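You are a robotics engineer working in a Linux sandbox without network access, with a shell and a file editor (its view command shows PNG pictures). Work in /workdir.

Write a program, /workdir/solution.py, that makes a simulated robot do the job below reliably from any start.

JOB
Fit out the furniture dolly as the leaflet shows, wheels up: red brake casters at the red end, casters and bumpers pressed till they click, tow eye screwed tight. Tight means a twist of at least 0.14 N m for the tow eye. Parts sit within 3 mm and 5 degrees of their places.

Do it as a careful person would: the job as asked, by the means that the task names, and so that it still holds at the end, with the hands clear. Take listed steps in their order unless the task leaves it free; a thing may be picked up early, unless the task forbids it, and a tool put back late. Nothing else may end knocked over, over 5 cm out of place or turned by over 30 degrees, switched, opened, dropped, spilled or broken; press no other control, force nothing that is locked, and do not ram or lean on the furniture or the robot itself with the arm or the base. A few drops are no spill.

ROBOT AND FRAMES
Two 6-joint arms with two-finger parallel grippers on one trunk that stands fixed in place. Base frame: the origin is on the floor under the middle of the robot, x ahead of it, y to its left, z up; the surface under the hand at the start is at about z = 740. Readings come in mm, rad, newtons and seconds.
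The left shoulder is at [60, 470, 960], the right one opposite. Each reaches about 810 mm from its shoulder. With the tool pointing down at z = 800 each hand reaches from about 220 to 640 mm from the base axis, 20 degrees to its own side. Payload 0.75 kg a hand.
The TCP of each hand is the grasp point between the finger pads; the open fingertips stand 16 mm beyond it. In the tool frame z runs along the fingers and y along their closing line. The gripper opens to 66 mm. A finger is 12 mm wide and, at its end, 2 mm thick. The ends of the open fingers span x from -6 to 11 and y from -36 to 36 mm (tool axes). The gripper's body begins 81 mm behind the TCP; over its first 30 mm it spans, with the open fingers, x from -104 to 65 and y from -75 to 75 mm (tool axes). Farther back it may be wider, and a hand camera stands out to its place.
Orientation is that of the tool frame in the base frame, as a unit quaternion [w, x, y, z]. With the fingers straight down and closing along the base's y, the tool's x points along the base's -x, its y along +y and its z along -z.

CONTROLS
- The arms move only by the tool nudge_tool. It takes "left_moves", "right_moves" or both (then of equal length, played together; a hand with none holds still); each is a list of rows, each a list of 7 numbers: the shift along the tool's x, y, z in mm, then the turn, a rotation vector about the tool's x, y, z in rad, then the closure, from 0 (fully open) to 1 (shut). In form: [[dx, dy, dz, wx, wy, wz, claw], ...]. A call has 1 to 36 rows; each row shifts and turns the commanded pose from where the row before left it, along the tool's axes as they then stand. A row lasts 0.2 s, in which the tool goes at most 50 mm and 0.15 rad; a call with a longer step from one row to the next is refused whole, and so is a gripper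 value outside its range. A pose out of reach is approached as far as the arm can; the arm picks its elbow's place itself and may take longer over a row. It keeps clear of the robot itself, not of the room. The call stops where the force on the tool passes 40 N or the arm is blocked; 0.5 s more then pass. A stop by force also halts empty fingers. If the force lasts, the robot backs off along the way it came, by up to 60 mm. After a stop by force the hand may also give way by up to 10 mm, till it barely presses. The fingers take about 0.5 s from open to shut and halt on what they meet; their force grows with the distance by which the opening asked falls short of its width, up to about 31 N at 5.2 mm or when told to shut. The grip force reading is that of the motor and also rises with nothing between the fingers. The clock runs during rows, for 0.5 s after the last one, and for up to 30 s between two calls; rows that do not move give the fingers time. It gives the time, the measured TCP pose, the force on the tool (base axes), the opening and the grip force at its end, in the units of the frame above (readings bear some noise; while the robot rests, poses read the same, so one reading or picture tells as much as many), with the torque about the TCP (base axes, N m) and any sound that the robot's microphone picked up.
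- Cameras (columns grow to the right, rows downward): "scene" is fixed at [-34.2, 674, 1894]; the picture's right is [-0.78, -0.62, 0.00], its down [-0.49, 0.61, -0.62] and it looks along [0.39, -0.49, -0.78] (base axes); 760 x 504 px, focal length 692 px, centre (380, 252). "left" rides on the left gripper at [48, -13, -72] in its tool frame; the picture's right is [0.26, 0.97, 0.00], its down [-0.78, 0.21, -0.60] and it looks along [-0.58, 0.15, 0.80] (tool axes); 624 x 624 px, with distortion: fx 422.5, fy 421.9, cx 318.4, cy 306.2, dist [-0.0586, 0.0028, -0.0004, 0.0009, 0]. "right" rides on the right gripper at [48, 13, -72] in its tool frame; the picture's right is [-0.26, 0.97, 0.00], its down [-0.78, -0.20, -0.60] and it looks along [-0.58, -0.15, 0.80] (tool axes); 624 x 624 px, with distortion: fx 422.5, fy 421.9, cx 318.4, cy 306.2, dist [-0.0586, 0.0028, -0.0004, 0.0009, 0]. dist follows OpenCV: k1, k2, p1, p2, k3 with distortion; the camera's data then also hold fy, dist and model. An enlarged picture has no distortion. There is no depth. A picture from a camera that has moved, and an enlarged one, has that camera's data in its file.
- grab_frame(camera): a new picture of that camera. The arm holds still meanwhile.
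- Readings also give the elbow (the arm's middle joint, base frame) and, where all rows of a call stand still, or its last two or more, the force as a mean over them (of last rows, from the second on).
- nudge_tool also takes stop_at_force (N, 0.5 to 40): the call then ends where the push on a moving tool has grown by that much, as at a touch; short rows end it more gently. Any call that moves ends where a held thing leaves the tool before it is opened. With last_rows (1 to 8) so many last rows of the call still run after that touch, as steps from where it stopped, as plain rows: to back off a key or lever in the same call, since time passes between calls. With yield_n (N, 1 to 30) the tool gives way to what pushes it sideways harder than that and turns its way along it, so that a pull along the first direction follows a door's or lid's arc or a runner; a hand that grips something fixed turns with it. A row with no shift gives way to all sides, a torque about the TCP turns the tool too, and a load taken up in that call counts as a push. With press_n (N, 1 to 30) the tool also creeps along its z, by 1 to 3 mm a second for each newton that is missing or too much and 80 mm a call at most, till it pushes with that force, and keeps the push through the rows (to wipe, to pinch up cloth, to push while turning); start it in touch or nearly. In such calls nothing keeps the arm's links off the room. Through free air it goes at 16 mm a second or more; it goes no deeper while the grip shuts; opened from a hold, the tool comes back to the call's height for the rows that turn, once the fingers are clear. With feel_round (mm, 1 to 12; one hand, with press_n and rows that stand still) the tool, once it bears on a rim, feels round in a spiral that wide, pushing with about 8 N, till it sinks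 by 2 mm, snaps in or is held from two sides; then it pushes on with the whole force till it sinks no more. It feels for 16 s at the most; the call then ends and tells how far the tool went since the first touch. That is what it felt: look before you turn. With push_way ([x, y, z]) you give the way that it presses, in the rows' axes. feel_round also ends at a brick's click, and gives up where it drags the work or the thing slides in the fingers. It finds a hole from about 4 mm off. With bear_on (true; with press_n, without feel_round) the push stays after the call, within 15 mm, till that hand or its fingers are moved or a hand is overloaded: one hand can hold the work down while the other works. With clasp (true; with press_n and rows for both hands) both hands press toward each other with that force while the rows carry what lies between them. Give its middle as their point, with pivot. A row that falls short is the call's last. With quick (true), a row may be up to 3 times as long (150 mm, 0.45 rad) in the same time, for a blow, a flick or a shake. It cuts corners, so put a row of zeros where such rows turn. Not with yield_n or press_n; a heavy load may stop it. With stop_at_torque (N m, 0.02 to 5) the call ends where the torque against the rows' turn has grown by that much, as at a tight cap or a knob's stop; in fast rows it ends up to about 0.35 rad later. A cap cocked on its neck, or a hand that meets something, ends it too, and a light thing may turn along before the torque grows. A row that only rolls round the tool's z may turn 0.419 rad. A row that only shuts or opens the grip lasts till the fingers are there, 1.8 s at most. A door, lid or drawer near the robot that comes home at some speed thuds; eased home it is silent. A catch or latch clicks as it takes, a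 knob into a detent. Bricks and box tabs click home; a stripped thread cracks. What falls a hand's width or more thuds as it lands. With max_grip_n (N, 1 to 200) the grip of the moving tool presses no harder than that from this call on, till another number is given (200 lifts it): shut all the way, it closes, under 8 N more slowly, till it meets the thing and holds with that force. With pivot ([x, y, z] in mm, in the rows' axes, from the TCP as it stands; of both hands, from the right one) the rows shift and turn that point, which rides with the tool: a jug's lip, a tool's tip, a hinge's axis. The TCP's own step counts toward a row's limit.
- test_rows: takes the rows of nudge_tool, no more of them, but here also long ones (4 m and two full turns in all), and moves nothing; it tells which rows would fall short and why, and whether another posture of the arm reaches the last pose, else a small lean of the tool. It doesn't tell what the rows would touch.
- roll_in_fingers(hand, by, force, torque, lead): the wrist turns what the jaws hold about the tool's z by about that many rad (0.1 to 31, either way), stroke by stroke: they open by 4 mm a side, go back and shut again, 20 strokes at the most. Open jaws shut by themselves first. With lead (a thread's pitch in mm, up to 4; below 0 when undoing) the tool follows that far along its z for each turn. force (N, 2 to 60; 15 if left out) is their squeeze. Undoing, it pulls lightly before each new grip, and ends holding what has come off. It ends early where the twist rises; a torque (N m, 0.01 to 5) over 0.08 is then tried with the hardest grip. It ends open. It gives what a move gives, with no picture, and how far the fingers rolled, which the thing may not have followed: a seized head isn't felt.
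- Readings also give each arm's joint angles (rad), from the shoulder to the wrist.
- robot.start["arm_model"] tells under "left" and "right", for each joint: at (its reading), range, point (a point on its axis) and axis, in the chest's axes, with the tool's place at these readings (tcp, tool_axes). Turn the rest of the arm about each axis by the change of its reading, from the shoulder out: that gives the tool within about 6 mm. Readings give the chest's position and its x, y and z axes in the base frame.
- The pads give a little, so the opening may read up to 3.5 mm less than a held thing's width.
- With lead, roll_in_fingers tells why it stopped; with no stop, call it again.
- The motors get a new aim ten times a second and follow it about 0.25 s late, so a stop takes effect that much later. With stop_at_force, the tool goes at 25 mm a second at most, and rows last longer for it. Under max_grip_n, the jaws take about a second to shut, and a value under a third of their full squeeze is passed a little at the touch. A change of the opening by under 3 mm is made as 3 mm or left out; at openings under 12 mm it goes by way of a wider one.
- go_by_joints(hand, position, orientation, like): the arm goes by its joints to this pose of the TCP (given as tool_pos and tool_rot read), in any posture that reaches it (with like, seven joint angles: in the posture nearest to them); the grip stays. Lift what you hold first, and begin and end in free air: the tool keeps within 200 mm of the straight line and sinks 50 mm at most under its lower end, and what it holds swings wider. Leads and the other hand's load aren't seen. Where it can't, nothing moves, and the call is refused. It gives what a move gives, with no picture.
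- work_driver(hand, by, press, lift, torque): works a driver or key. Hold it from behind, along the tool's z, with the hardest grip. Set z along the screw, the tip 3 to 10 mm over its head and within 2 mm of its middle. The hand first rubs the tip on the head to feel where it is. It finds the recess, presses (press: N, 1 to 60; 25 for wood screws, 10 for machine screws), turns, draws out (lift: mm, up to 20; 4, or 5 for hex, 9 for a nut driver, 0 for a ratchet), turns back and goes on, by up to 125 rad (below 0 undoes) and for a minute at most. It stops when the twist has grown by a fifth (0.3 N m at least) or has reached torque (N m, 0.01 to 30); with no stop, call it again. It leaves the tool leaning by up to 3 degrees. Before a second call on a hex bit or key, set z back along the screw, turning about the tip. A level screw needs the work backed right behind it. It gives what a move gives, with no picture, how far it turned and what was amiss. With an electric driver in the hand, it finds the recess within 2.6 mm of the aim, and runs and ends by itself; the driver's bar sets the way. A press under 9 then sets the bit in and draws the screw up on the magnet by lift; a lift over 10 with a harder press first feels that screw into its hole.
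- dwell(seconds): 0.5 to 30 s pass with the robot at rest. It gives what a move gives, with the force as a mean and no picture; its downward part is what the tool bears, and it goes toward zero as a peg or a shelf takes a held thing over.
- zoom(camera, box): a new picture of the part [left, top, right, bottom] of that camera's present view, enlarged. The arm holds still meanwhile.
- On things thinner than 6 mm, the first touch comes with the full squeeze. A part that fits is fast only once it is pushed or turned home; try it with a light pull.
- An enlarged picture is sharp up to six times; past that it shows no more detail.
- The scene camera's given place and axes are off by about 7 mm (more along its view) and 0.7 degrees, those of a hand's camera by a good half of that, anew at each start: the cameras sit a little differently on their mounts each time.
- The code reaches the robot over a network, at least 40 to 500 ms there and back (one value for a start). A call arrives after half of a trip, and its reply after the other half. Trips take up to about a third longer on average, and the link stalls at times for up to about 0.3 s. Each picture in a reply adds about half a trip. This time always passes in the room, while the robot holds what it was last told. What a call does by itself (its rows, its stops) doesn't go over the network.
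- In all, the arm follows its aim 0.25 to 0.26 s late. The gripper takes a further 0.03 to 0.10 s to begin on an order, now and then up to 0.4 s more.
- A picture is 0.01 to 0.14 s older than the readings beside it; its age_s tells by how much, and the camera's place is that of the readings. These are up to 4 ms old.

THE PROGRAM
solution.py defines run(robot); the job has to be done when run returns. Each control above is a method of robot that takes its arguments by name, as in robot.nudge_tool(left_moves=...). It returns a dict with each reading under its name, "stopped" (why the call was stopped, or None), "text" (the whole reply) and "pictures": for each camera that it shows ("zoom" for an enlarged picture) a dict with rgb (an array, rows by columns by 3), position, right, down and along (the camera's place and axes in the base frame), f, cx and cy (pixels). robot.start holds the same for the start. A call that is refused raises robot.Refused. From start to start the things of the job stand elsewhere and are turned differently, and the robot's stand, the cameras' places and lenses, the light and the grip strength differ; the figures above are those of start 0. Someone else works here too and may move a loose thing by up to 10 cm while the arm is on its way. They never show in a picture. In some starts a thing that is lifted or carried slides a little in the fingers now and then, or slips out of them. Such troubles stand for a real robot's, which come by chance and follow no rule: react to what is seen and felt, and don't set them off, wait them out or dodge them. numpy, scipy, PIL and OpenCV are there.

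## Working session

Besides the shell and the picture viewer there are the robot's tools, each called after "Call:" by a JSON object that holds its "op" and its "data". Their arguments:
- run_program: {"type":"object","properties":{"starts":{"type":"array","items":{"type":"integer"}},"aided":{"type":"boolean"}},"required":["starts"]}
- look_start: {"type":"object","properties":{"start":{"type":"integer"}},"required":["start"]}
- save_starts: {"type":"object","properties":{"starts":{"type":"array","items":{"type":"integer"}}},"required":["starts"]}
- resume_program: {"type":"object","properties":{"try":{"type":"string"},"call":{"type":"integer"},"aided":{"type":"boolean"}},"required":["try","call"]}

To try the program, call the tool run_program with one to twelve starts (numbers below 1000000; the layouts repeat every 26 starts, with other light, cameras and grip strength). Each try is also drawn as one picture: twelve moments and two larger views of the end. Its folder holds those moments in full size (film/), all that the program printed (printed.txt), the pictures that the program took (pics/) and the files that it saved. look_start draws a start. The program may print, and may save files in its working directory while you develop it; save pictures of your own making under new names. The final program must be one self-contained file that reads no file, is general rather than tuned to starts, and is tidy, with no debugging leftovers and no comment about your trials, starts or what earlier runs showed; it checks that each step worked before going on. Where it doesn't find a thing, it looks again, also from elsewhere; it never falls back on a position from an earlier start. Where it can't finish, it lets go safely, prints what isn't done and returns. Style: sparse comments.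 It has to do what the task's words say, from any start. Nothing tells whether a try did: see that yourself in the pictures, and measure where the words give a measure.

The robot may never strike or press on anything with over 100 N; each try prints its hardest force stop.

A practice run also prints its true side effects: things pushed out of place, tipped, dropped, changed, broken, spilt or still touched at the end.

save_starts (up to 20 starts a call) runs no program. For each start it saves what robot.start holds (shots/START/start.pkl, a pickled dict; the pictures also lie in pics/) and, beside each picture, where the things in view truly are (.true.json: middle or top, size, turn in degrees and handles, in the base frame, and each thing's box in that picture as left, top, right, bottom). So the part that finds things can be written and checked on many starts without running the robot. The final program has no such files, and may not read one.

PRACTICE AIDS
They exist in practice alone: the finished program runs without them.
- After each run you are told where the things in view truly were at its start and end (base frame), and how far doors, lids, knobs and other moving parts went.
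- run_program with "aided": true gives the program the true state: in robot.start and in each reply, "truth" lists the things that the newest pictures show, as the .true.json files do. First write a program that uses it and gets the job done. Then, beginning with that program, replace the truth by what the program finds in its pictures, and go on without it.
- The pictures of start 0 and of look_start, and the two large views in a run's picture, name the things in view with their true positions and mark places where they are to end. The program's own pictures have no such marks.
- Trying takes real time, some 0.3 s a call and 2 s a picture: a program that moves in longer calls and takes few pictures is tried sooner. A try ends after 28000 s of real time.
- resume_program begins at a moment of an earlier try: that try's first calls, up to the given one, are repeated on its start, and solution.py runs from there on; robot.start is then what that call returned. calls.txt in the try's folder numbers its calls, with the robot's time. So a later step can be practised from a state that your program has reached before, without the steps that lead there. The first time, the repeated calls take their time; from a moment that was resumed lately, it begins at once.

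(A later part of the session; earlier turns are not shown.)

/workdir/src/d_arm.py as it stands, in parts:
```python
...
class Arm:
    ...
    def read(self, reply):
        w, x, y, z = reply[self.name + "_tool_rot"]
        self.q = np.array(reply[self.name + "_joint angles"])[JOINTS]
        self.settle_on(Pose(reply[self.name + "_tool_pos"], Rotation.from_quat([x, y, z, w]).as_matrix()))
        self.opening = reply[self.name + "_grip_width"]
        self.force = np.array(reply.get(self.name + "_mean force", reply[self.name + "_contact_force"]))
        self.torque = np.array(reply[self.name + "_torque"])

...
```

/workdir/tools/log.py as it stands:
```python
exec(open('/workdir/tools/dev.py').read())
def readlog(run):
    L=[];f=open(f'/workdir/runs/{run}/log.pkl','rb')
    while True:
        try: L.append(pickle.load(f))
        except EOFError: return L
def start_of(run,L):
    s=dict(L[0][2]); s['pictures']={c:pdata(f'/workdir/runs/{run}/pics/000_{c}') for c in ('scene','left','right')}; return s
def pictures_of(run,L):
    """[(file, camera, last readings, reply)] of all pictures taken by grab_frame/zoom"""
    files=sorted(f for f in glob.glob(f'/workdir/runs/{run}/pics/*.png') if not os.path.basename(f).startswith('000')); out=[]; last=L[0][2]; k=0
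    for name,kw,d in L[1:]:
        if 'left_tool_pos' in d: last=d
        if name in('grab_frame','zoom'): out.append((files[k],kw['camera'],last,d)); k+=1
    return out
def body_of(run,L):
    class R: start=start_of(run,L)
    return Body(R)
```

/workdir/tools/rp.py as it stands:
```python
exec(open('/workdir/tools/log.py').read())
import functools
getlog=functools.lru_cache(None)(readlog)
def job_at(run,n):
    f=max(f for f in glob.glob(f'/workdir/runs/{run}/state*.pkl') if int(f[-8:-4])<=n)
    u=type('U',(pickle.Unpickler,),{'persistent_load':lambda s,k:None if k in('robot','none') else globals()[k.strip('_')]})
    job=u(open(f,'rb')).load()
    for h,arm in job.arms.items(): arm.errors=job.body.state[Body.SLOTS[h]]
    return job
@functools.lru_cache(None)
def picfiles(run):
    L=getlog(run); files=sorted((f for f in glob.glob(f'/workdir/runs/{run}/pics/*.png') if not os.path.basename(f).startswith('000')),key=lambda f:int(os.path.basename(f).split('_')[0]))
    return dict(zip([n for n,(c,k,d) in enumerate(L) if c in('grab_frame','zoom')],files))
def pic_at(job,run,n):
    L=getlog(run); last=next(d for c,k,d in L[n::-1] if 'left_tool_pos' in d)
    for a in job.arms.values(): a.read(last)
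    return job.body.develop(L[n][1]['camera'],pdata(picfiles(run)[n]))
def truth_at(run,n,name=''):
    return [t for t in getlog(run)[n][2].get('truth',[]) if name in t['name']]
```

Call:
{"op": "run_program", "data": {"starts": [12,9,3,0,4,6], "aided": true}}

```text
start 12: the program ran to its end; ended at 1362 s after 659 calls; force stops 0; side effects: none; picture: runs/017_start12/film.png
truly, at the start (base frame, mm): dolly frame middle [458.0, 9.0, 760.0], turned -89.0 degrees; caster bushing middle [617.0, 281.0, 759.0], turned 86.0 degrees; caster bushing middle [304.0, 23.0, 759.0], turned 29.0 degrees; caster bushing middle [621.0, 172.0, 759.0], turned 42.0 degrees; caster bushing middle [331.0, 312.0, 759.0], turned 151.0 degrees; plain caster middle [456.0, -202.0, 784.0], turned 4.0 degrees; plain caster middle [371.0, -307.0, 756.0], turned 25.0 degrees; brake caster middle [546.0, -196.0, 784.0], turned 4.0 degrees; brake caster middle [531.0, -322.0, 754.0], turned 82.0 degrees; end bumper middle [309.0, 214.0, 753.0], turned -92.0 degrees; end bumper middle [301.0, -229.0, 753.0], turned -11.0 degrees; tow eye middle [526.0, 272.0, 789.0], turned -80.0 degrees; caster wheel middle [468.0, -201.0, 817.0], turned to 0.0 degrees (shut 0.0, open 360.0); caster wheel middle [368.0, -272.0, 753.0], turned to 7.0 degrees (shut 0.0, open 360.0); bushing block middle [472.0, 263.0, 757.0], turned -80.0 degrees; caster wheel middle [548.0, -196.0, 817.0], turned to 0.0 degrees (shut 0.0, open 360.0)
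truly, at the end (base frame, mm): 
truly, parts that move: caster wheel turns from 0 (shut) to 360 (open) degrees: 0 at the start, 0 to 0 on the way, 0 at the end; caster wheel turns from 0 (shut) to 360 (open) degrees: 7 at the start, 7 to 7 on the way, 7 at the end; caster wheel turns from 0 (shut) to 360 (open) degrees: 0 at the start, 0 to 0 on the way, 0 at the end; caster wheel turns from 0 (shut) to 360 (open) degrees: 7 at the start, 0 to 7 on the way, 7 at the end
Not done: the bumper at the plain end; the bumper at the red end; a bushing at the plain end; a bushing at the plain end; a bushing at the red end; a bushing at the red end; a plain caster at the plain end; a plain caster at the plain end; a brake caster at the red end; a brake caster at the red end

start 9: the program ran to its end; ended at 1391 s after 722 calls; force stops 0; side effects: none; picture: runs/017_start9/film.png
truly, at the start (base frame, mm): dolly frame middle [542.0, 29.0, 760.0], turned -11.0 degrees; caster bushing middle [681.0, 403.0, 759.0], turned 39.0 degrees; caster bushing middle [500.0, 246.0, 759.0], turned 62.0 degrees; caster bushing middle [679.0, 236.0, 759.0], turned -13.0 degrees; caster bushing middle [366.0, 380.0, 759.0], turned -26.0 degrees; plain caster middle [441.0, -190.0, 784.0], turned 4.0 degrees; plain caster middle [446.0, -260.0, 784.0], turned 4.0 degrees; brake caster middle [531.0, -184.0, 784.0], turned 4.0 degrees; brake caster middle [535.0, -254.0, 784.0], turned 4.0 degrees; end bumper middle [353.0, 296.0, 753.0], turned 124.0 degrees; end bumper middle [356.0, -174.0, 753.0], turned 1.0 degrees; tow eye middle [602.0, 331.0, 789.0], turned -88.0 degrees; caster wheel middle [453.0, -190.0, 817.0], turned to -0.0 degrees (shut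 0.0, open 360.0); caster wheel middle [458.0, -259.0, 817.0], turned to -0.0 degrees (shut 0.0, open 360.0); caster wheel middle [533.0, -184.0, 817.0], turned to 0.0 degrees (shut 0.0, open 360.0); caster block middle [481.0, -223.0, 757.0], turned -86.0 degrees
truly, at the end (base frame, mm): dolly frame middle [450.0, 149.0, 760.0], turned 0.0 degrees; caster bushing middle [575.0, 65.0, 786.0], turned -1.0 degrees; caster bushing middle [323.0, 65.0, 788.0], turned -87.0 degrees; caster bushing middle [325.0, 231.0, 772.0], turned -152.0 degrees; caster bushing middle [573.0, 231.0, 789.0], turned 88.0 degrees; plain caster middle [441.0, -190.0, 784.0], turned 4.0 degrees; plain caster middle [446.0, -260.0, 784.0], turned 4.0 degrees; brake caster middle [531.0, -184.0, 784.0], turned 4.0 degrees; brake caster middle [535.0, -254.0, 784.0], turned 4.0 degrees; end bumper middle [353.0, 296.0, 753.0], turned 124.0 degrees; end bumper middle [356.0, -174.0, 753.0], turned 1.0 degrees; tow eye middle [450.0, 66.0, 796.0], turned -69.0 degrees; worn brake middle [380.0, -475.0, 756.0], turned 90.0 degrees; tension knob middle [380.0, -570.0, 752.0], turned 90.0 degrees; caster wheel middle [458.0, -259.0, 817.0], turned to -0.0 degrees (shut 0.0, open 360.0); top hub middle [380.0, -660.0, 756.0], turned 90.0 degrees
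truly, parts that move: caster wheel turns from 0 (shut) to 360 (open) degrees: -0 at the start, -0 to -0 on the way, -0 at the end; caster wheel turns from 0 (shut) to 360 (open) degrees: -0 at the start, -0 to -0 on the way, -0 at the end; caster wheel turns from 0 (shut) to 360 (open) degrees: 0 at the start, 0 to 0 on the way, 0 at the end; caster wheel turns from 0 (shut) to 360 (open) degrees: -0 at the start, -0 to -0 on the way, -0 at the end; caster wheel turns from 0 (shut) to 360 (open) degrees: 0 at the start, 0 to 0 on the way, 0 at the end
Not done: the bumper at the plain end; the bumper at the red end; a bushing at the plain end; a bushing at the plain end; a bushing at the red end; a bushing at the red end; a plain caster at the plain end; a plain caster at the plain end; a brake caster at the red end; a brake caster at the red end

start 3: the program ran to its end; ended at 1447 s after 635 calls; force stops 1, the hardest at 40 N; side effects: none; picture: runs/017_start3/film.png
truly, at the start (base frame, mm): dolly frame middle [550.0, 127.0, 760.0], turned -83.0 degrees; caster bushing middle [330.0, 296.0, 759.0], turned 49.0 degrees; caster bushing middle [333.0, 104.0, 759.0], turned -39.0 degrees; caster bushing middle [627.0, 439.0, 764.0], turned 91.0 degrees; caster bushing middle [410.0, 350.0, 759.0], turned -2.0 degrees; plain caster middle [504.0, -146.0, 784.0], turned -3.0 degrees; plain caster middle [500.0, -216.0, 784.0], turned -3.0 degrees; brake caster middle [593.0, -151.0, 784.0], turned -3.0 degrees; brake caster middle [590.0, -221.0, 784.0], turned -3.0 degrees; end bumper middle [377.0, 440.0, 753.0], turned -83.0 degrees; end bumper middle [367.0, -113.0, 753.0], turned -95.0 degrees; tow eye middle [599.0, 375.0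, 789.0], turned -95.0 degrees; caster wheel middle [516.0, -147.0, 817.0], turned to -0.0 degrees (shut 0.0, open 360.0); caster wheel middle [512.0, -217.0, 817.0], turned to -0.0 degrees (shut 0.0, open 360.0); bushing block middle [545.0, 380.0, 757.0], turned -95.0 degrees; caster wheel middle [595.0, -151.0, 817.0], turned to 0.0 degrees (shut 0.0, open 360.0)
truly, at the end (base frame, mm): dolly frame middle [518.0, 131.0, 760.0], turned -91.0 degrees; caster bushing middle [330.0, 296.0, 759.0], turned 49.0 degrees; caster bushing middle [333.0, 104.0, 759.0], turned -39.0 degrees; caster bushing middle [603.0, 255.0, 772.0], turned 143.0 degrees; caster bushing middle [410.0, 350.0, 759.0], turned -2.0 degrees; plain caster middle [504.0, -146.0, 784.0], turned -3.0 degrees; plain caster middle [500.0, -216.0, 784.0], turned -3.0 degrees; brake caster middle [593.0, -151.0, 784.0], turned -3.0 degrees; brake caster middle [590.0, -221.0, 784.0], turned -3.0 degrees; end bumper middle [377.0, 440.0, 753.0], turned -83.0 degrees; end bumper middle [367.0, -113.0, 753.0], turned -95.0 degrees; tow eye middle [348.0, 203.0, 748.0], turned 2.0 degrees; worn brake middle [380.0, -425.0, 756.0], turned 90.0 degrees; tension knob middle [380.0, -520.0, 752.0], turned 90.0 degrees; top hub middle [380.0, -610.0, 756.0], turned 90.0 degrees; film dispenser stand middle [505.0, -475.0, 817.0], turned -90.0 degrees
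truly, parts that move: caster wheel turns from 0 (shut) to 360 (open) degrees: -0 at the start, -0 to -0 on the way, -0 at the end; caster wheel turns from 0 (shut) to 360 (open) degrees: -0 at the start, -0 to -0 on the way, -0 at the end; caster wheel turns from 0 (shut) to 360 (open) degrees: 0 at the start, 0 to 0 on the way, 0 at the end; caster wheel turns from 0 (shut) to 360 (open) degrees: -0 at the start, -0 to -0 on the way, -0 at the end; caster wheel turns from 0 (shut) to 360 (open) degrees: 0 at the start, 0 to 0 on the way, 0 at the end
Not done: the bumper at the plain end; the bumper at the red end; the tow eye; a bushing at the plain end; a bushing at the plain end; a bushing at the red end; a bushing at the red end; a plain caster at the plain end; a plain caster at the plain end; a brake caster at the red end; a brake caster at the red end

start 0: the program ran to its end; ended at 1431 s after 613 calls; force stops 0; side effects: none; picture: runs/017_start0/film.png
truly, at the start (base frame, mm): dolly frame middle [535.0, 15.0, 760.0], turned -1.0 degrees; caster bushing middle [692.0, 365.0, 759.0], turned -130.0 degrees; caster bushing middle [398.0, 342.0, 759.0], turned -112.0 degrees; caster bushing middle [391.0, 172.0, 759.0], turned 13.0 degrees; caster bushing middle [540.0, 183.0, 759.0], turned -171.0 degrees; plain caster middle [455.0, -199.0, 784.0], turned 19.0 degrees; plain caster middle [512.0, -322.0, 756.0], turned 61.0 degrees; brake caster middle [540.0, -170.0, 784.0], turned 19.0 degrees; brake caster middle [562.0, -236.0, 784.0], turned 19.0 degrees; end bumper middle [359.0, 268.0, 753.0], turned -73.0 degrees; end bumper middle [348.0, -181.0, 753.0], turned 22.0 degrees; tow eye middle [579.0, 283.0, 789.0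], turned -88.0 degrees; caster wheel middle [466.0, -195.0, 817.0], turned to -0.0 degrees (shut 0.0, open 360.0); caster wheel middle [541.0, -169.0, 817.0], turned to 0.0 degrees (shut 0.0, open 360.0); bushing block middle [524.0, 282.0, 757.0], turned -88.0 degrees; caster block middle [502.0, -220.0, 757.0], turned -71.0 degrees
truly, at the end (base frame, mm): dolly frame middle [400.0, 63.0, 760.0], turned -44.0 degrees; caster bushing middle [692.0, 365.0, 759.0], turned -130.0 degrees; caster bushing middle [367.0, 211.0, 791.0], turned -136.0 degrees; caster bushing middle [432.0, -84.0, 772.0], turned 164.0 degrees; caster bushing middle [548.0, 36.0, 790.0], turned -140.0 degrees; plain caster middle [455.0, -199.0, 784.0], turned 19.0 degrees; plain caster middle [512.0, -322.0, 756.0], turned 61.0 degrees; brake caster middle [540.0, -170.0, 784.0], turned 19.0 degrees; brake caster middle [562.0, -236.0, 784.0], turned 19.0 degrees; end bumper middle [358.0, 272.0, 753.0], turned -71.0 degrees; end bumper middle [348.0, -181.0, 753.0], turned 22.0 degrees; tow eye middle [343.0, 3.0, 796.0], turned 4.0 degrees; worn brake middle [380.0, -525.0, 756.0], turned 90.0 degrees; tension knob middle [380.0, -620.0, 752.0], turned 90.0 degrees; scrap tray middle [530.0, -422.0, 754.0], turned -90.0 degrees; film dispenser stand middle [505.0, -575.0, 817.0], turned -90.0 degrees
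truly, parts that move: caster wheel turns from 0 (shut) to 360 (open) degrees: -0 at the start, -0 to -0 on the way, -0 at the end; caster wheel turns from 0 (shut) to 360 (open) degrees: 0 at the start, 0 to 0 on the way, 0 at the end; caster wheel turns from 0 (shut) to 360 (open) degrees: 0 at the start, 0 to 0 on the way, 0 at the end; caster wheel turns from 0 (shut) to 360 (open) degrees: 0 at the start, 0 to 0 on the way, -0 at the end
Not done: the bumper at the plain end; the bumper at the red end; a bushing at the plain end; a bushing at the plain end; a bushing at the red end; a bushing at the red end; a plain caster at the plain end; a plain caster at the plain end; a brake caster at the red end; a brake caster at the red end

start 4: the program ran to its end; ended at 1417 s after 913 calls; force stops 0; side effects: none; picture: runs/017_start4/film.png
truly, at the start (base frame, mm): dolly frame middle [555.0, 27.0, 760.0], turned 86.0 degrees; caster bushing middle [360.0, 291.0, 759.0], turned -104.0 degrees; caster bushing middle [367.0, 212.0, 759.0], turned -158.0 degrees; caster bushing middle [308.0, 231.0, 759.0], turned 60.0 degrees; caster bushing middle [548.0, 368.0, 751.0], turned 0.0 degrees; plain caster middle [536.0, -241.0, 784.0], turned 27.0 degrees; plain caster middle [568.0, -303.0, 784.0], turned 27.0 degrees; brake caster middle [616.0, -200.0, 784.0], turned 27.0 degrees; brake caster middle [648.0, -263.0, 784.0], turned 27.0 degrees; end bumper middle [377.0, 111.0, 753.0], turned 25.0 degrees; end bumper middle [361.0, -153.0, 753.0], turned -92.0 degrees; tow eye middle [550.0, 279.0, 789.0], turned -95.0 degrees; top hub middle [330.0, -710.0, 756.0], turned 90.0 degrees; bushing block middle [496.0, 284.0, 757.0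], turned -95.0 degrees; tension knob middle [330.0, -620.0, 752.0], turned 90.0 degrees; new brake middle [440.0, -710.0, 756.0], turned 90.0 degrees
truly, at the end (base frame, mm): dolly frame middle [331.0, 26.0, 760.0], turned 91.0 degrees; caster bushing middle [252.0, -100.0, 790.0], turned -7.0 degrees; caster bushing middle [413.0, 151.0, 791.0], turned -87.0 degrees; caster bushing middle [308.0, 231.0, 759.0], turned 60.0 degrees; caster bushing middle [548.0, 368.0, 751.0], turned 0.0 degrees; plain caster middle [536.0, -241.0, 784.0], turned 27.0 degrees; plain caster middle [568.0, -303.0, 784.0], turned 27.0 degrees; brake caster middle [616.0, -200.0, 784.0], turned 27.0 degrees; brake caster middle [648.0, -263.0, 784.0], turned 27.0 degrees; end bumper middle [285.0, 306.0, 753.0], turned 1.0 degrees; end bumper middle [315.0, -282.0, 753.0], turned -150.0 degrees; tow eye middle [533.0, 256.0, 782.0], turned 87.0 degrees; worn brake middle [330.0, -525.0, 756.0], turned 90.0 degrees; tension knob middle [330.0, -620.0, 752.0], turned 90.0 degrees; scrap tray middle [480.0, -422.0, 754.0], turned -90.0 degrees; film dispenser stand middle [455.0, -575.0, 817.0], turned -90.0 degrees
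truly, parts that move: caster wheel turns from 0 (shut) to 360 (open) degrees: -0 at the start, -0 to -0 on the way, -0 at the end; caster wheel turns from 0 (shut) to 360 (open) degrees: -0 at the start, -0 to -0 on the way, -0 at the end; caster wheel turns from 0 (shut) to 360 (open) degrees: 0 at the start, 0 to 0 on the way, 0 at the end; caster wheel turns from 0 (shut) to 360 (open) degrees: -0 at the start, -0 to -0 on the way, -0 at the end; caster wheel turns from 0 (shut) to 360 (open) degrees: 0 at the start, 0 to 0 on the way, 0 at the end
Not done: the bumper at the plain end; the bumper at the red end; the tow eye; a bushing at the plain end; a bushing at the plain end; a bushing at the red end; a bushing at the red end; a plain caster at the plain end; a plain caster at the plain end; a brake caster at the red end; a brake caster at the red end

start 6: the program ran to its end; ended at 1435 s after 838 calls; force stops 0; side effects: none; picture: runs/017_start6/film.png
truly, at the start (base frame, mm): dolly frame middle [505.0, 60.0, 760.0], turned -1.0 degrees; caster bushing middle [365.0, 240.0, 759.0], turned 111.0 degrees; caster bushing middle [574.0, 256.0, 759.0], turned 93.0 degrees; caster bushing middle [391.0, 391.0, 759.0], turned 154.0 degrees; caster bushing middle [483.0, 319.0, 764.0], turned 83.0 degrees; plain caster middle [462.0, -142.0, 784.0], turned 23.0 degrees; plain caster middle [489.0, -207.0, 784.0], turned 23.0 degrees; brake caster middle [545.0, -108.0, 784.0], turned 23.0 degrees; brake caster middle [572.0, -172.0, 784.0], turned 23.0 degrees; end bumper middle [449.0, 235.0, 753.0], turned 10.0 degrees; end bumper middle [374.0, -162.0, 753.0], turned -26.0 degrees; tow eye middle [595.0, 384.0, 789.0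], turned -90.0 degrees; bushing block middle [540.0, 385.0, 757.0], turned -90.0 degrees; caster wheel middle [473.0, -138.0, 817.0], turned to -0.0 degrees (shut 0.0, open 360.0); caster wheel middle [547.0, -107.0, 817.0], turned to 0.0 degrees (shut 0.0, open 360.0); caster wheel middle [500.0, -203.0, 817.0], turned to -0.0 degrees (shut 0.0, open 360.0)
truly, at the end (base frame, mm): dolly frame middle [440.0, 196.0, 760.0], turned 6.0 degrees; caster bushing middle [573.0, 126.0, 772.0], turned 47.0 degrees; caster bushing middle [308.0, 267.0, 786.0], turned -179.0 degrees; caster bushing middle [557.0, 289.0, 791.0], turned 14.0 degrees; caster bushing middle [474.0, 324.0, 759.0], turned 69.0 degrees; plain caster middle [462.0, -142.0, 784.0], turned 23.0 degrees; plain caster middle [489.0, -207.0, 784.0], turned 23.0 degrees; brake caster middle [545.0, -108.0, 784.0], turned 23.0 degrees; brake caster middle [572.0, -172.0, 784.0], turned 23.0 degrees; end bumper middle [327.0, 398.0, 753.0], turned 1.0 degrees; end bumper middle [374.0, -162.0, 753.0], turned -26.0 degrees; tow eye middle [614.0, 404.0, 778.0], turned -96.0 degrees; worn brake middle [380.0, -425.0, 756.0], turned 90.0 degrees; tension knob middle [380.0, -520.0, 752.0], turned 90.0 degrees; top hub middle [380.0, -610.0, 756.0], turned 90.0 degrees; film dispenser stand middle [505.0, -475.0, 817.0], turned -90.0 degrees
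truly, parts that move: caster wheel turns from 0 (shut) to 360 (open) degrees: -0 at the start, -0 to -0 on the way, -0 at the end; caster wheel turns from 0 (shut) to 360 (open) degrees: 0 at the start, 0 to 0 on the way, 0 at the end; caster wheel turns from 0 (shut) to 360 (open) degrees: -0 at the start, -0 to -0 on the way, -0 at the end; caster wheel turns from 0 (shut) to 360 (open) degrees: 0 at the start, 0 to 0 on the way, 0 at the end; caster wheel turns from 0 (shut) to 360 (open) degrees: 0 at the start, 0 to 0 on the way, 0 at the end
Not done: the bumper at the plain end; the bumper at the red end; the tow eye; a bushing at the plain end; a bushing at the plain end; a bushing at the red end; a bushing at the red end; a plain caster at the plain end; a plain caster at the plain end; a brake caster at the red end; a brake caster at the red end
```

```bash
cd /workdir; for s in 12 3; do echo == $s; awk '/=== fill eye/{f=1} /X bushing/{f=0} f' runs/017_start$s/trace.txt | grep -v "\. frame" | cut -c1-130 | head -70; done
```

```text
== 12
  18   55  === fill eye cpu 55
  18   55  cheapest seat[0, -82] = (0.6 eye(526,268,35|100/1))
  18   55  take eye(526,268,35|100/1) True
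  18   55   first  = (0.6 left grip-0)
  21   96   . bushing block 0.97/417 moved [-1.5  0.9 -1.1] 1deg true[1, 2, 1]/0
  21   96   . bushing 0.93/93 moved [-0.3  0.8 -0.7] 1deg true[1, 2, 1]/0
  21   96   . eye 0.86/152 moved [1.  1.1 0.1] 1deg true[0, 2, 1]/0
  21   96   . eye 0.85/154 moved [ 0.   0.  -0.1] 0deg true[0, 2, 1]/0
  21   96   first  = (0.6 left grip-0)
  23  100   . eye 0.87/226 moved [-0.1  0.  -0.6] 1deg true[1, 2, 2]/0
  25  103   trim 1 [0.9 1.1 0.6] -> [ 0.7 -0.2  1.1]
  26  105   grip [7.0]
  28  106   . eye 0.15/8 moved [-0.8  3.7 -0.1] 1deg true[2, -2, 2]/0
  28  106  next left = (0.6 goal (374,5,41|-49/0) None)
  28  106  approach L (374,5,41|91/0) 16.0
  30  111   . eye 0.33/25 moved [-0.1  1.9 -0.1] 5deg true[1, 1, -1]/7
  31  114  X eye trial offset rad 0.0 tan 0.0
  32  114  . eye 0.26/104 moved [ 0.1 -2.   0.2] 4deg true[1, 5, -2]/8
  33  117  lower to 16.0 f0: rad -0.3 tan 0.1 h 14.6 6.5deg F [ 1.3 -2.6  3.2] open 6.9
  34  119  lower to 16.0 f0: rad -1.2 tan 0.1 h 13.6 6.5deg F [ 0.8 -1.2  3.2] open 6.9
  35  121  lower to 5.0 f0: rad 0.6 tan -0.4 h 8.0 6.7deg F [ 3.4 -5.7 11.9] open 6.9
  36  121  X peck true [375.0, 7.0, 803.0] tilt 0 model [374.8   7.5 803.4]
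  37  127  turned rad -0.3 tan -0.2 h 7.4 7.8deg F [  8.2 -15.1  10.1] open 6.9
  38  132  turned rad 0.1 tan -0.2 h 6.7 7.0deg F [-4.9  4.6 11.4] open 6.9
  39  132  X turned true [375.0, 8.0, 802.0] tilt 0 model [372.3   7.5 802.1]
  40  134  lower to 10.7 f-3: rad 0.4 tan 1.4 h 11.9 6.5deg F [-0.3 -0.8 -7.8] open 6.9
  41  134  X free true [377.0, 8.0, 807.0] tilt 1 model [373.8   8.  807.3]
  43  150  X eye trial offset rad 0.0 tan 0.0
  44  150  . eye 0.43/106 moved [-0.4 -2.3  0.8] 3deg true[0, 3, 3]/3
  45  153  lower to 16.0 f0: rad -0.5 tan -0.3 h 12.2 5.6deg F [ 1.9 -2.9 -1.7] open 6.9
  46  155  lower to 16.0 f0: rad -1.2 tan -0.4 h 11.8 6.2deg F [-4.6  4.7 -2.8] open 6.9
  47  158  lower to 5.0 f0: rad -0.2 tan -2.3 h 5.2 5.8deg F [-5.7  7.1  2.2] open 6.9
  48  158  X peck true [372.0, 5.0, 803.0] tilt 0 model [372.2   2.2 800.6]
  49  163  turned rad -4.3 tan 0.7 h 4.6 7.4deg F [-5.6  6.4  0.6] open 6.9
  50  168  turned rad -0.1 tan -0.6 h 4.0 5.8deg F [-2.1  1.3  9.5] open 6.9
  51  168  X turned true [372.0, 6.0, 802.0] tilt 0 model [371.5   3.6 799.4]
  52  170  lower to 8.0 f-3: rad 0.1 tan -0.5 h 4.3 5.8deg F [  8.3 -14.7  -7.8] open 6.9
  53  170  X caught true [372.0, 6.0, 802.0] tilt 0 model [371.7   3.6 799.7]
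  56  183  lower to 12.7 f-3: rad 3.7 tan 0.6 h 17.5 6.5deg F [-1.   0.4 -6.7] open 6.9
  57  185  X eye trial offset rad 2.0 tan 0.3
  58  185  . eye 0.48/96 moved [0.2 0.1 0.6] 6deg true[0, 4, 0]/1
  59  188  lower to 16.0 f0: rad 0.1 tan -0.3 h 16.4 2.4deg F [ 2.2 -2.9  3.4] open 6.9
  60  191  lower to 16.0 f0: rad -1.7 tan 1.1 h 15.0 2.7deg F [ 1.4 -3.   2.9] open 6.9
  61  191  . eye 0.48/76 moved [ 0.1 -0.   0.3] 1deg true[0, 4, -1]/0
  62  193  lower to 16.0 f0: rad -1.3 tan 0.2 h 16.0 3.0deg F [ 0.5 -0.3  2.9] open 6.9
  63  196  lower to 16.0 f0: rad -1.9 tan -0.6 h 14.6 3.4deg F [-4.   6.8  2.1] open 6.9
  64  198  lower to 5.0 f0: rad 1.3 tan 0.0 h 12.3 2.7deg F [-6.8 10.  10. ] open 6.9
  65  198  X peck true [374.0, 2.0, 807.0] tilt 0 model [373.6  -1.8 807.8]
  66  204  turned rad -2.0 tan -1.1 h 11.8 5.0deg F [-1.9 -0.3 11.8] open 6.9
  67  209  turned rad 4.6 tan -0.0 h 11.7 3.3deg F [-5.9  6.8  9.5] open 6.9
  68  209  X turned true [375.0, 0.0, 807.0] tilt 1 model [375.3  -3.2 807.2]
  69  211  lower to 15.7 f-3: rad -1.1 tan 2.5 h 16.9 2.9deg F [ 5.7 -9.7 -4.8] open 6.9
  70  211  X free true [374.0, 5.0, 812.0] tilt 1 model [374.4   2.4 812.4]
  72  227  X eye trial offset rad 0.1 tan 0.8
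  73  227  . eye 0.52/89 moved [ 0.  -0.4  1.4] 0deg true[0, 4, -3]/0
  73  227  . eye 0.54/92 moved [ 0.3 -2.2  2.9] 7deg true[0, 5, -4]/0
  74  230  lower to 16.0 f0: rad 0.8 tan -1.1 h 15.6 2.8deg F [ 1.3 -1.3  3.3] open 6.9
  75  232  lower to 16.0 f0: rad -0.9 tan 1.7 h 13.5 3.1deg F [ 2.5 -4.2  5.9] open 6.9
  76  235  lower to 5.0 f0: rad -0.7 tan 0.2 h 9.4 2.9deg F [ 2.  -0.2 10.8] open 6.9
  77  235  X peck true [372.0, 6.0, 803.0] tilt 0 model [372.    1.8 804.9]
  78  240  turned rad -2.4 tan 1.3 h 8.9 4.9deg F [ 6.6 -9.7  9.8] open 6.9
  79  246  turned rad -0.1 tan 1.0 h 8.3 3.1deg F [-6.2  9.8 11.1] open 6.9
  80  246  X turned true [372.0, 6.0, 802.0] tilt 0 model [373.    2.9 803.8]
  81  248  lower to 12.3 f-3: rad -1.9 tan 1.4 h 8.5 2.6deg F [ 7.4 -9.4 -9. ] open 6.9
  82  248  X caught true [371.0, 7.0, 802.0] tilt 0 model [372.3   4.4 804. ]
  85  261  lower to 14.3 f-3: rad 4.2 tan -0.3 h 19.8 2.3deg F [ 3.2 -5.7 -4.6] open 6.9
  86  262  X eye trial offset rad 0.3 tan -1.7
  87  262  . eye 0.56/70 moved [0.1 0.2 0.1] 1deg true[0, 4, -2]/1
  87  262  . eye 0.58/65 moved [ 0.  -0.3 -1.1] 6deg true[0, 3, 0]/1
  88  266  lower to 16.0 f0: rad 0.9 tan -2.5 h 18.5 2.4deg F [ 2.3 -2.9  3.1] open 6.9
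== 3
  18   55  === fill eye cpu 45
  18   55  cheapest seat[0, -82] = (0.5 eye(604,374,33|86/0))
  18   55  take eye(604,374,33|86/0) True
  18   55   first  = (0.5 left grip-0)
  21   95   . bushing block 0.94/356 moved [-3.   1.6 -0.5] 1deg true[-1, -2, 1]/0
  21   95   . bushing 0.87/69 moved [-5.7 -0.8  1.3] 3deg true[-2, -3, 4]/5
  21   95   . eye 0.69/153 moved [0.5 0.4 0. ] 7deg true[-3, -2, 1]/0
  21   95   . eye 0.72/144 moved [ 0.  -0.   0.2] 1deg true[-3, -2, 1]/0
  21   95   first  = (0.6 left grip-0)
  23   99   . eye 0.79/222 moved [-0.5  0.2 -0.1] 2deg true[-2, -2, 1]/0
  24  101   trim 0 [0.1 0.3 0.6] -> [0.1 0.3 0.6]
  25  103   grip [6.9]
  27  104   . eye 0.20/13 moved [ 0.4  3.5 -0.1] 0deg true[-1, -6, 1]/0
  27  104  next left = (0.2 goal (471,116,41|-43/0) None)
  27  104  approach L (471,116,41|107/0) 16.0
  29  109   . eye 0.28/105 moved [2.2 0.5 0.1] 3deg true[-5, 2, -5]/1
  30  111  X eye trial offset rad 0.0 tan 0.0
  31  111  . eye 0.42/48 moved [0.5 1.4 0.4] 6deg true[-4, 0, -6]/2
  32  114  lower to 16.0 f0: rad -1.0 tan 0.6 h 17.0 6.6deg F [-4.6  4.4  5.8] open 6.9
  33  116  lower to 16.0 f0: rad -0.9 tan 0.8 h 17.0 6.4deg F [0.2 0.1 6.7] open 6.9
  34  118  lower to 5.0 f0: rad 4.9 tan -2.3 h 14.8 7.7deg F [ 2.6 -2.9 13.7] open 6.9
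  35  118  X peck true [469.0, 115.0, 806.0] tilt 8 model [473.3 115.2 810.2]
  36  124  turned rad -5.8 tan 0.5 h 11.6 8.7deg F [-3.   2.4 17.9] open 6.9
  37  129  turned rad 5.9 tan 2.0 h 10.9 8.4deg F [-0.  -0.6 10.2] open 6.9
  38  129  X turned true [468.0, 116.0, 802.0] tilt 0 model [474.2 117.1 806.3]
  39  131  lower to 14.9 f-3: rad 0.8 tan 2.2 h 11.4 6.9deg F [12.7 -9.2 -8.7] open 6.9
  40  131  X caught true [465.0, 119.0, 802.0] tilt 0 model [470.9 120.2 806.8]
  43  144  X eye trial offset rad 0.0 tan 0.0
  44  144  . eye 0.20/114 moved [-2.8 -1.  -0.1] 2deg true[-2, 2, -4]/1
  45  147  lower to 16.0 f0: rad 0.8 tan -1.3 h 15.3 7.0deg F [ 2.2 -1.7  3.6] open 6.9
  46  149  lower to 16.0 f0: rad -0.3 tan -0.6 h 15.6 6.6deg F [ 1.9 -1.4  5.3] open 6.9
  47  149  . eye 0.15/154 moved [ 4.4 -1.5  0.1] 4deg true[-9, 3, -4]/0
  48  152  lower to 16.0 f0: rad -2.0 tan 0.6 h 17.3 0.4deg F [-6.  6.  7.] open 6.9
  49  154  lower to 16.0 f0: rad 0.5 tan -0.2 h 17.2 0.2deg F [-2.4  2.2  6.9] open 6.9
  50  154  . eye 0.24/164 moved [ 3.9 -0.6 -0.1] 3deg true[-10, 4, -6]/14
  51  156  lower to 16.0 f0: rad 0.3 tan -0.3 h 17.1 0.5deg F [-0.2 -0.6  8.7] open 6.9
  52  158  lower to 16.0 f0: rad 1.6 tan -0.0 h 16.5 0.4deg F [-5.3  4.1  8.5] open 6.9
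  53  161  lower to 5.0 f0: rad 1.0 tan -0.1 h 14.7 0.5deg F [-10.7   9.1  16.2] open 6.9
  54  161  X peck true [458.0, 123.0, 805.0] tilt 29 model [464.2 118.4 810.2]
  55  166  turned rad -15.3 tan 12.9 h 21.8 61.3deg F [ 1.6 -0.2 22.6] open 6.9
  56  172  turned rad 10.6 tan 15.2 h 17.6 21.8deg F [-2.8  6.3 14.7] open 6.9
  57  172  X turned true [467.0, 123.0, 805.0] tilt 26 model [473.1 120.5 812.2]
  58  174  lower to 21.6 f-3: rad 9.1 tan 1.6 h 63.8 4.8deg F [-14.7  13.3   2.8] open 6.9
  59  174  X free true [460.0, 119.0, 854.0] tilt 25 model [469.8 115.5 859.2]
  62  192  X eye trial offset rad 0.3 tan -1.5
  63  192  . eye 0.31/157 moved [ 3.8 -0.8  0.2] 1deg true[-10, 7, -6]/29
  64  194  lower to 16.0 f0: rad -1.3 tan 0.1 h 14.6 0.6deg F [-13.7  14.8   2.6] open 6.9
  65  196  lower to 16.0 f0: rad 0.9 tan -0.0 h 14.9 0.4deg F [ 4.9 -5.4  3.8] open 6.9
  66  198  lower to 5.0 f0: rad 0.8 tan 0.8 h 14.7 0.4deg F [-3.9  1.8 12.3] open 6.9
  67  198  X peck true [458.0, 124.0, 804.0] tilt 30 model [464.  118.6 810.2]
  68  204  turned rad -16.6 tan 14.6 h 21.8 60.8deg F [-5.6  7.7 16.8] open 6.9
  69  209  turned rad 9.4 tan 16.3 h 17.6 21.6deg F [10.3 -8.3 14. ] open 6.9
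  70  209  X turned true [466.0, 125.0, 805.0] tilt 25 model [472.2 121.4 812.2]
  71  211  lower to 21.6 f-3: rad 5.3 tan 1.2 h 55.3 3.4deg F [-12.6  10.8   0.6] open 6.9
  72  211  X free true [457.0, 120.0, 846.0] tilt 26 model [466.5 116.7 850.8]
  75  229  X eye trial offset rad 1.3 tan 1.6
  76  229  . eye 0.20/175 moved [ 2.  -4.4  0. ] 0deg true[-8, 10, -6]/30
  77  232  lower to 16.0 f0: rad 0.2 tan -0.7 h 15.4 0.2deg F [ 2.3 -2.6  2.8] open 6.9
  78  234  lower to 16.0 f0: rad -0.3 tan 1.8 h 15.8 0.3deg F [-6.8  6.6  2.1] open 6.9
  79  236  lower to 5.0 f0: rad 1.7 tan 0.1 h 13.8 0.8deg F [-3.7  2.4 13.6] open 6.9
  80  236  X peck true [461.0, 125.0, 804.0] tilt 33 model [466.9 119.2 809.3]
  81  242  turned rad -16.8 tan 13.7 h 21.7 61.3deg F [ 0.5  2.  17.5] open 6.9
  82  247  turned rad 9.3 tan 13.3 h 17.4 22.2deg F [ 4.  -1.7 11.3] open 6.9
  83  247  X turned true [467.0, 125.0, 805.0] tilt 27 model [472.8 121.1 811.8]
  84  249  lower to 21.4 f-3: rad 6.0 tan 1.6 h 57.7 3.8deg F [-12.4  10.6   0.9] open 6.9
  85  249  X free true [459.0, 123.0, 847.0] tilt 29 model [470.  118.5 853.2]
  88  267  X eye trial offset rad 0.4 tan 1.0
  89  267  . eye 0.25/177 moved [ 1.7 -4.7  0. ] 2deg true[-7, 11, -6]/28
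  90  269  lower to 16.0 f0: rad -1.1 tan 1.8 h 17.6 0.1deg F [-1.2  0.6  2.6] open 6.9
  91  271  lower to 16.0 f0: rad -0.7 tan -1.1 h 16.6 0.3deg F [-4.9  4.9  2.9] open 6.9
```

```bash
cd /workdir && python3 - <<'EOF'
exec(open('/workdir/tools/rp.py').read())
ims=[]
for run,ns in (('017_start12',(28,32,36)),('017_start3',(27,31,35))):
    pf=picfiles(run)
    for n in ns:
        im=cv2.imread(pf[n])[190:450,170:430]; ims.append(cv2.resize(im,None,fx=1.7,fy=1.7,interpolation=cv2.INTER_CUBIC))
cv2.imwrite('/tmp/a.png',np.vstack([np.hstack(ims[:3]),np.hstack(ims[3:])]))
EOF
for s in 9 0 4 6; do echo == $s; awk '/=== fill eye/{f=1} /X bushing/{f=0} f' runs/017_start$s/trace.txt | grep -E "take eye|grip \[|X (peck|turned|caught|free|eye)|!!|slide_frame|tighten =" | sed 's/model.*//; s/X //; s/ true//; s/\.0//g' | cut -c11-80 | tr -s ' ' | tr '\n' ';' | sed 's/eye trial/\n/g' | cut -c1-330; echo; done
```

```text
== 9
 grip [26.3]; slide_frame (539,34,0|-10/0)->(464,139,0|4/0)['(27,82,-699|-0/148)',; grip [54.7, 54.7]; take eye(597,336,34|93/0) True; grip [6.8]; 
 offset rad 0 tan 0; peck [473, 49, 803] tilt 0 ; turned [474, 49, 802] tilt 0 ; caught [473, 50, 802] tilt 0 ; 
 offset rad 0 tan 0; peck [473, 50, 803] tilt 0 ; turned [474, 50, 802] tilt 0 ; caught [474, 50, 803] tilt 0 ; 
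 offset rad 0.8 tan 1.9; peck [478, 48, 807] tilt 1 ; turned [477, 50, 807] tilt 4 ; free [476, 48, 815] tilt 4 ; 
 offset rad -0.7 tan 0.1; peck [473, 50, 807] tilt 3 ; turned [475, 48, 802] tilt 0 ; caught [470, 51, 802] tilt 0 ; grip [6.1]; grip [4.7]; grip [4.3]; grip [6.8]; grip [5]; grip [6.5]; grip [4.7]; grip [6.1]; grip [6.1]; grip [6.5]; grip [5]; grip [6.8]; tighten = True; grip [25.9];

== 0
 grip [26]; slide_frame (540,13,0|-1/0)->(420,58,0|-43/0)['(-105,82,-696|180/164; grip [54.8, 54.8]; take eye(584,282,34|91/1) True; grip [6.9]; 
 offset rad 0 tan 0; peck [360, -1, 803] tilt 0 ; turned [360, -1, 802] tilt 0 ; caught [360, 0, 803] tilt 0 ; 
 offset rad 0 tan 0; peck [362, -2, 807] tilt 0 ; turned [361, -2, 807] tilt 0 ; caught [360, 1, 810] tilt 1 ; 
 offset rad 0 tan -1; peck [358, 1, 803] tilt 0 ; turned [359, 1, 802] tilt 0 ; caught [357, 4, 803] tilt 0 ; 
 offset rad -1.3 tan 2.5; peck [360, 2, 807] tilt 1 ; turned [360, 2, 807] tilt 1 ; free [360, 4, 817] tilt 1 ; 
 offset rad -3.6 tan 0.7; peck [357, 4, 807] tilt 1 ; turned [357, 3, 803] tilt 0 ; caught [356, 4, 803] tilt 0 ; 
 offset rad 1.8 tan 0.5; peck [358, -1, 807] tilt 0 ; turned [355, -4, 807] tilt 0 ; free [361, 0, 821] tilt 0 ; 
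 offset rad -0.6 tan -1.2; peck [354, 2, 807] tilt 0 ; turned [351, -2, 807] tilt 1 ; free [356, 3, 815] tilt 1 ; 
 offset rad 1.5 tan -1.9; peck [351, 5, 807] tilt 0 ; turned [349, 2, 807] tilt 3 ; free [354, 6, 815] tilt 3 ; 
 offset rad -2.6 tan -2; peck [354, 6, 807] tilt 2 ; turned [355, 5, 802] tilt 0 ; caught [351, 9, 803] tilt 0 ; grip [4.8]; grip [5]; grip [5]; grip [6.1]; grip [4.4]; grip [5.2]; grip [6.1]; grip [5.2]; grip [5]; grip [6.3]; grip [5.9]; grip [6.5]; tighten = True; grip [26.9]; grip [26.2];

== 4
 grip [31.8]; !! Trouble take the bumper is not between the fingers; grip [25.9]; grip [31.8]; slide_frame (557,28,0|86/0)->(347,28,0|93/0)['(105,82,-696|0/164)', ; grip [54.8, 54.8]; take eye(553,281,32|85/1) True; grip [7]; take eye(550,281,33|0/0) True; !! Trouble take the eye cannot be reached; take eye(549,256,44|87/100) Tr

== 6
 grip [31.7]; !! Trouble take the bushing is not between the fingers; grip [26.3]; grip [26.9]; slide_frame (509,56,0|-2/0)->(464,176,0|5/0)['(67,82,-696|180/148)',; grip [54.9, 54.9]; take eye(600,382,33|90/1) True; grip [7]; 
 offset rad 0 tan 0; peck [470, 97, 803] tilt 0 ; turned [470, 98, 802] tilt 0 ; caught [469, 98, 803] tilt 0 ; 
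 offset rad 0 tan 0; take eye(601,381,34|0/0) True; !! Trouble take the eye is not where it was; take eye(588,394,44|-76/99) True; !! Trouble take the eye cannot be reached; grip [26.8];
```

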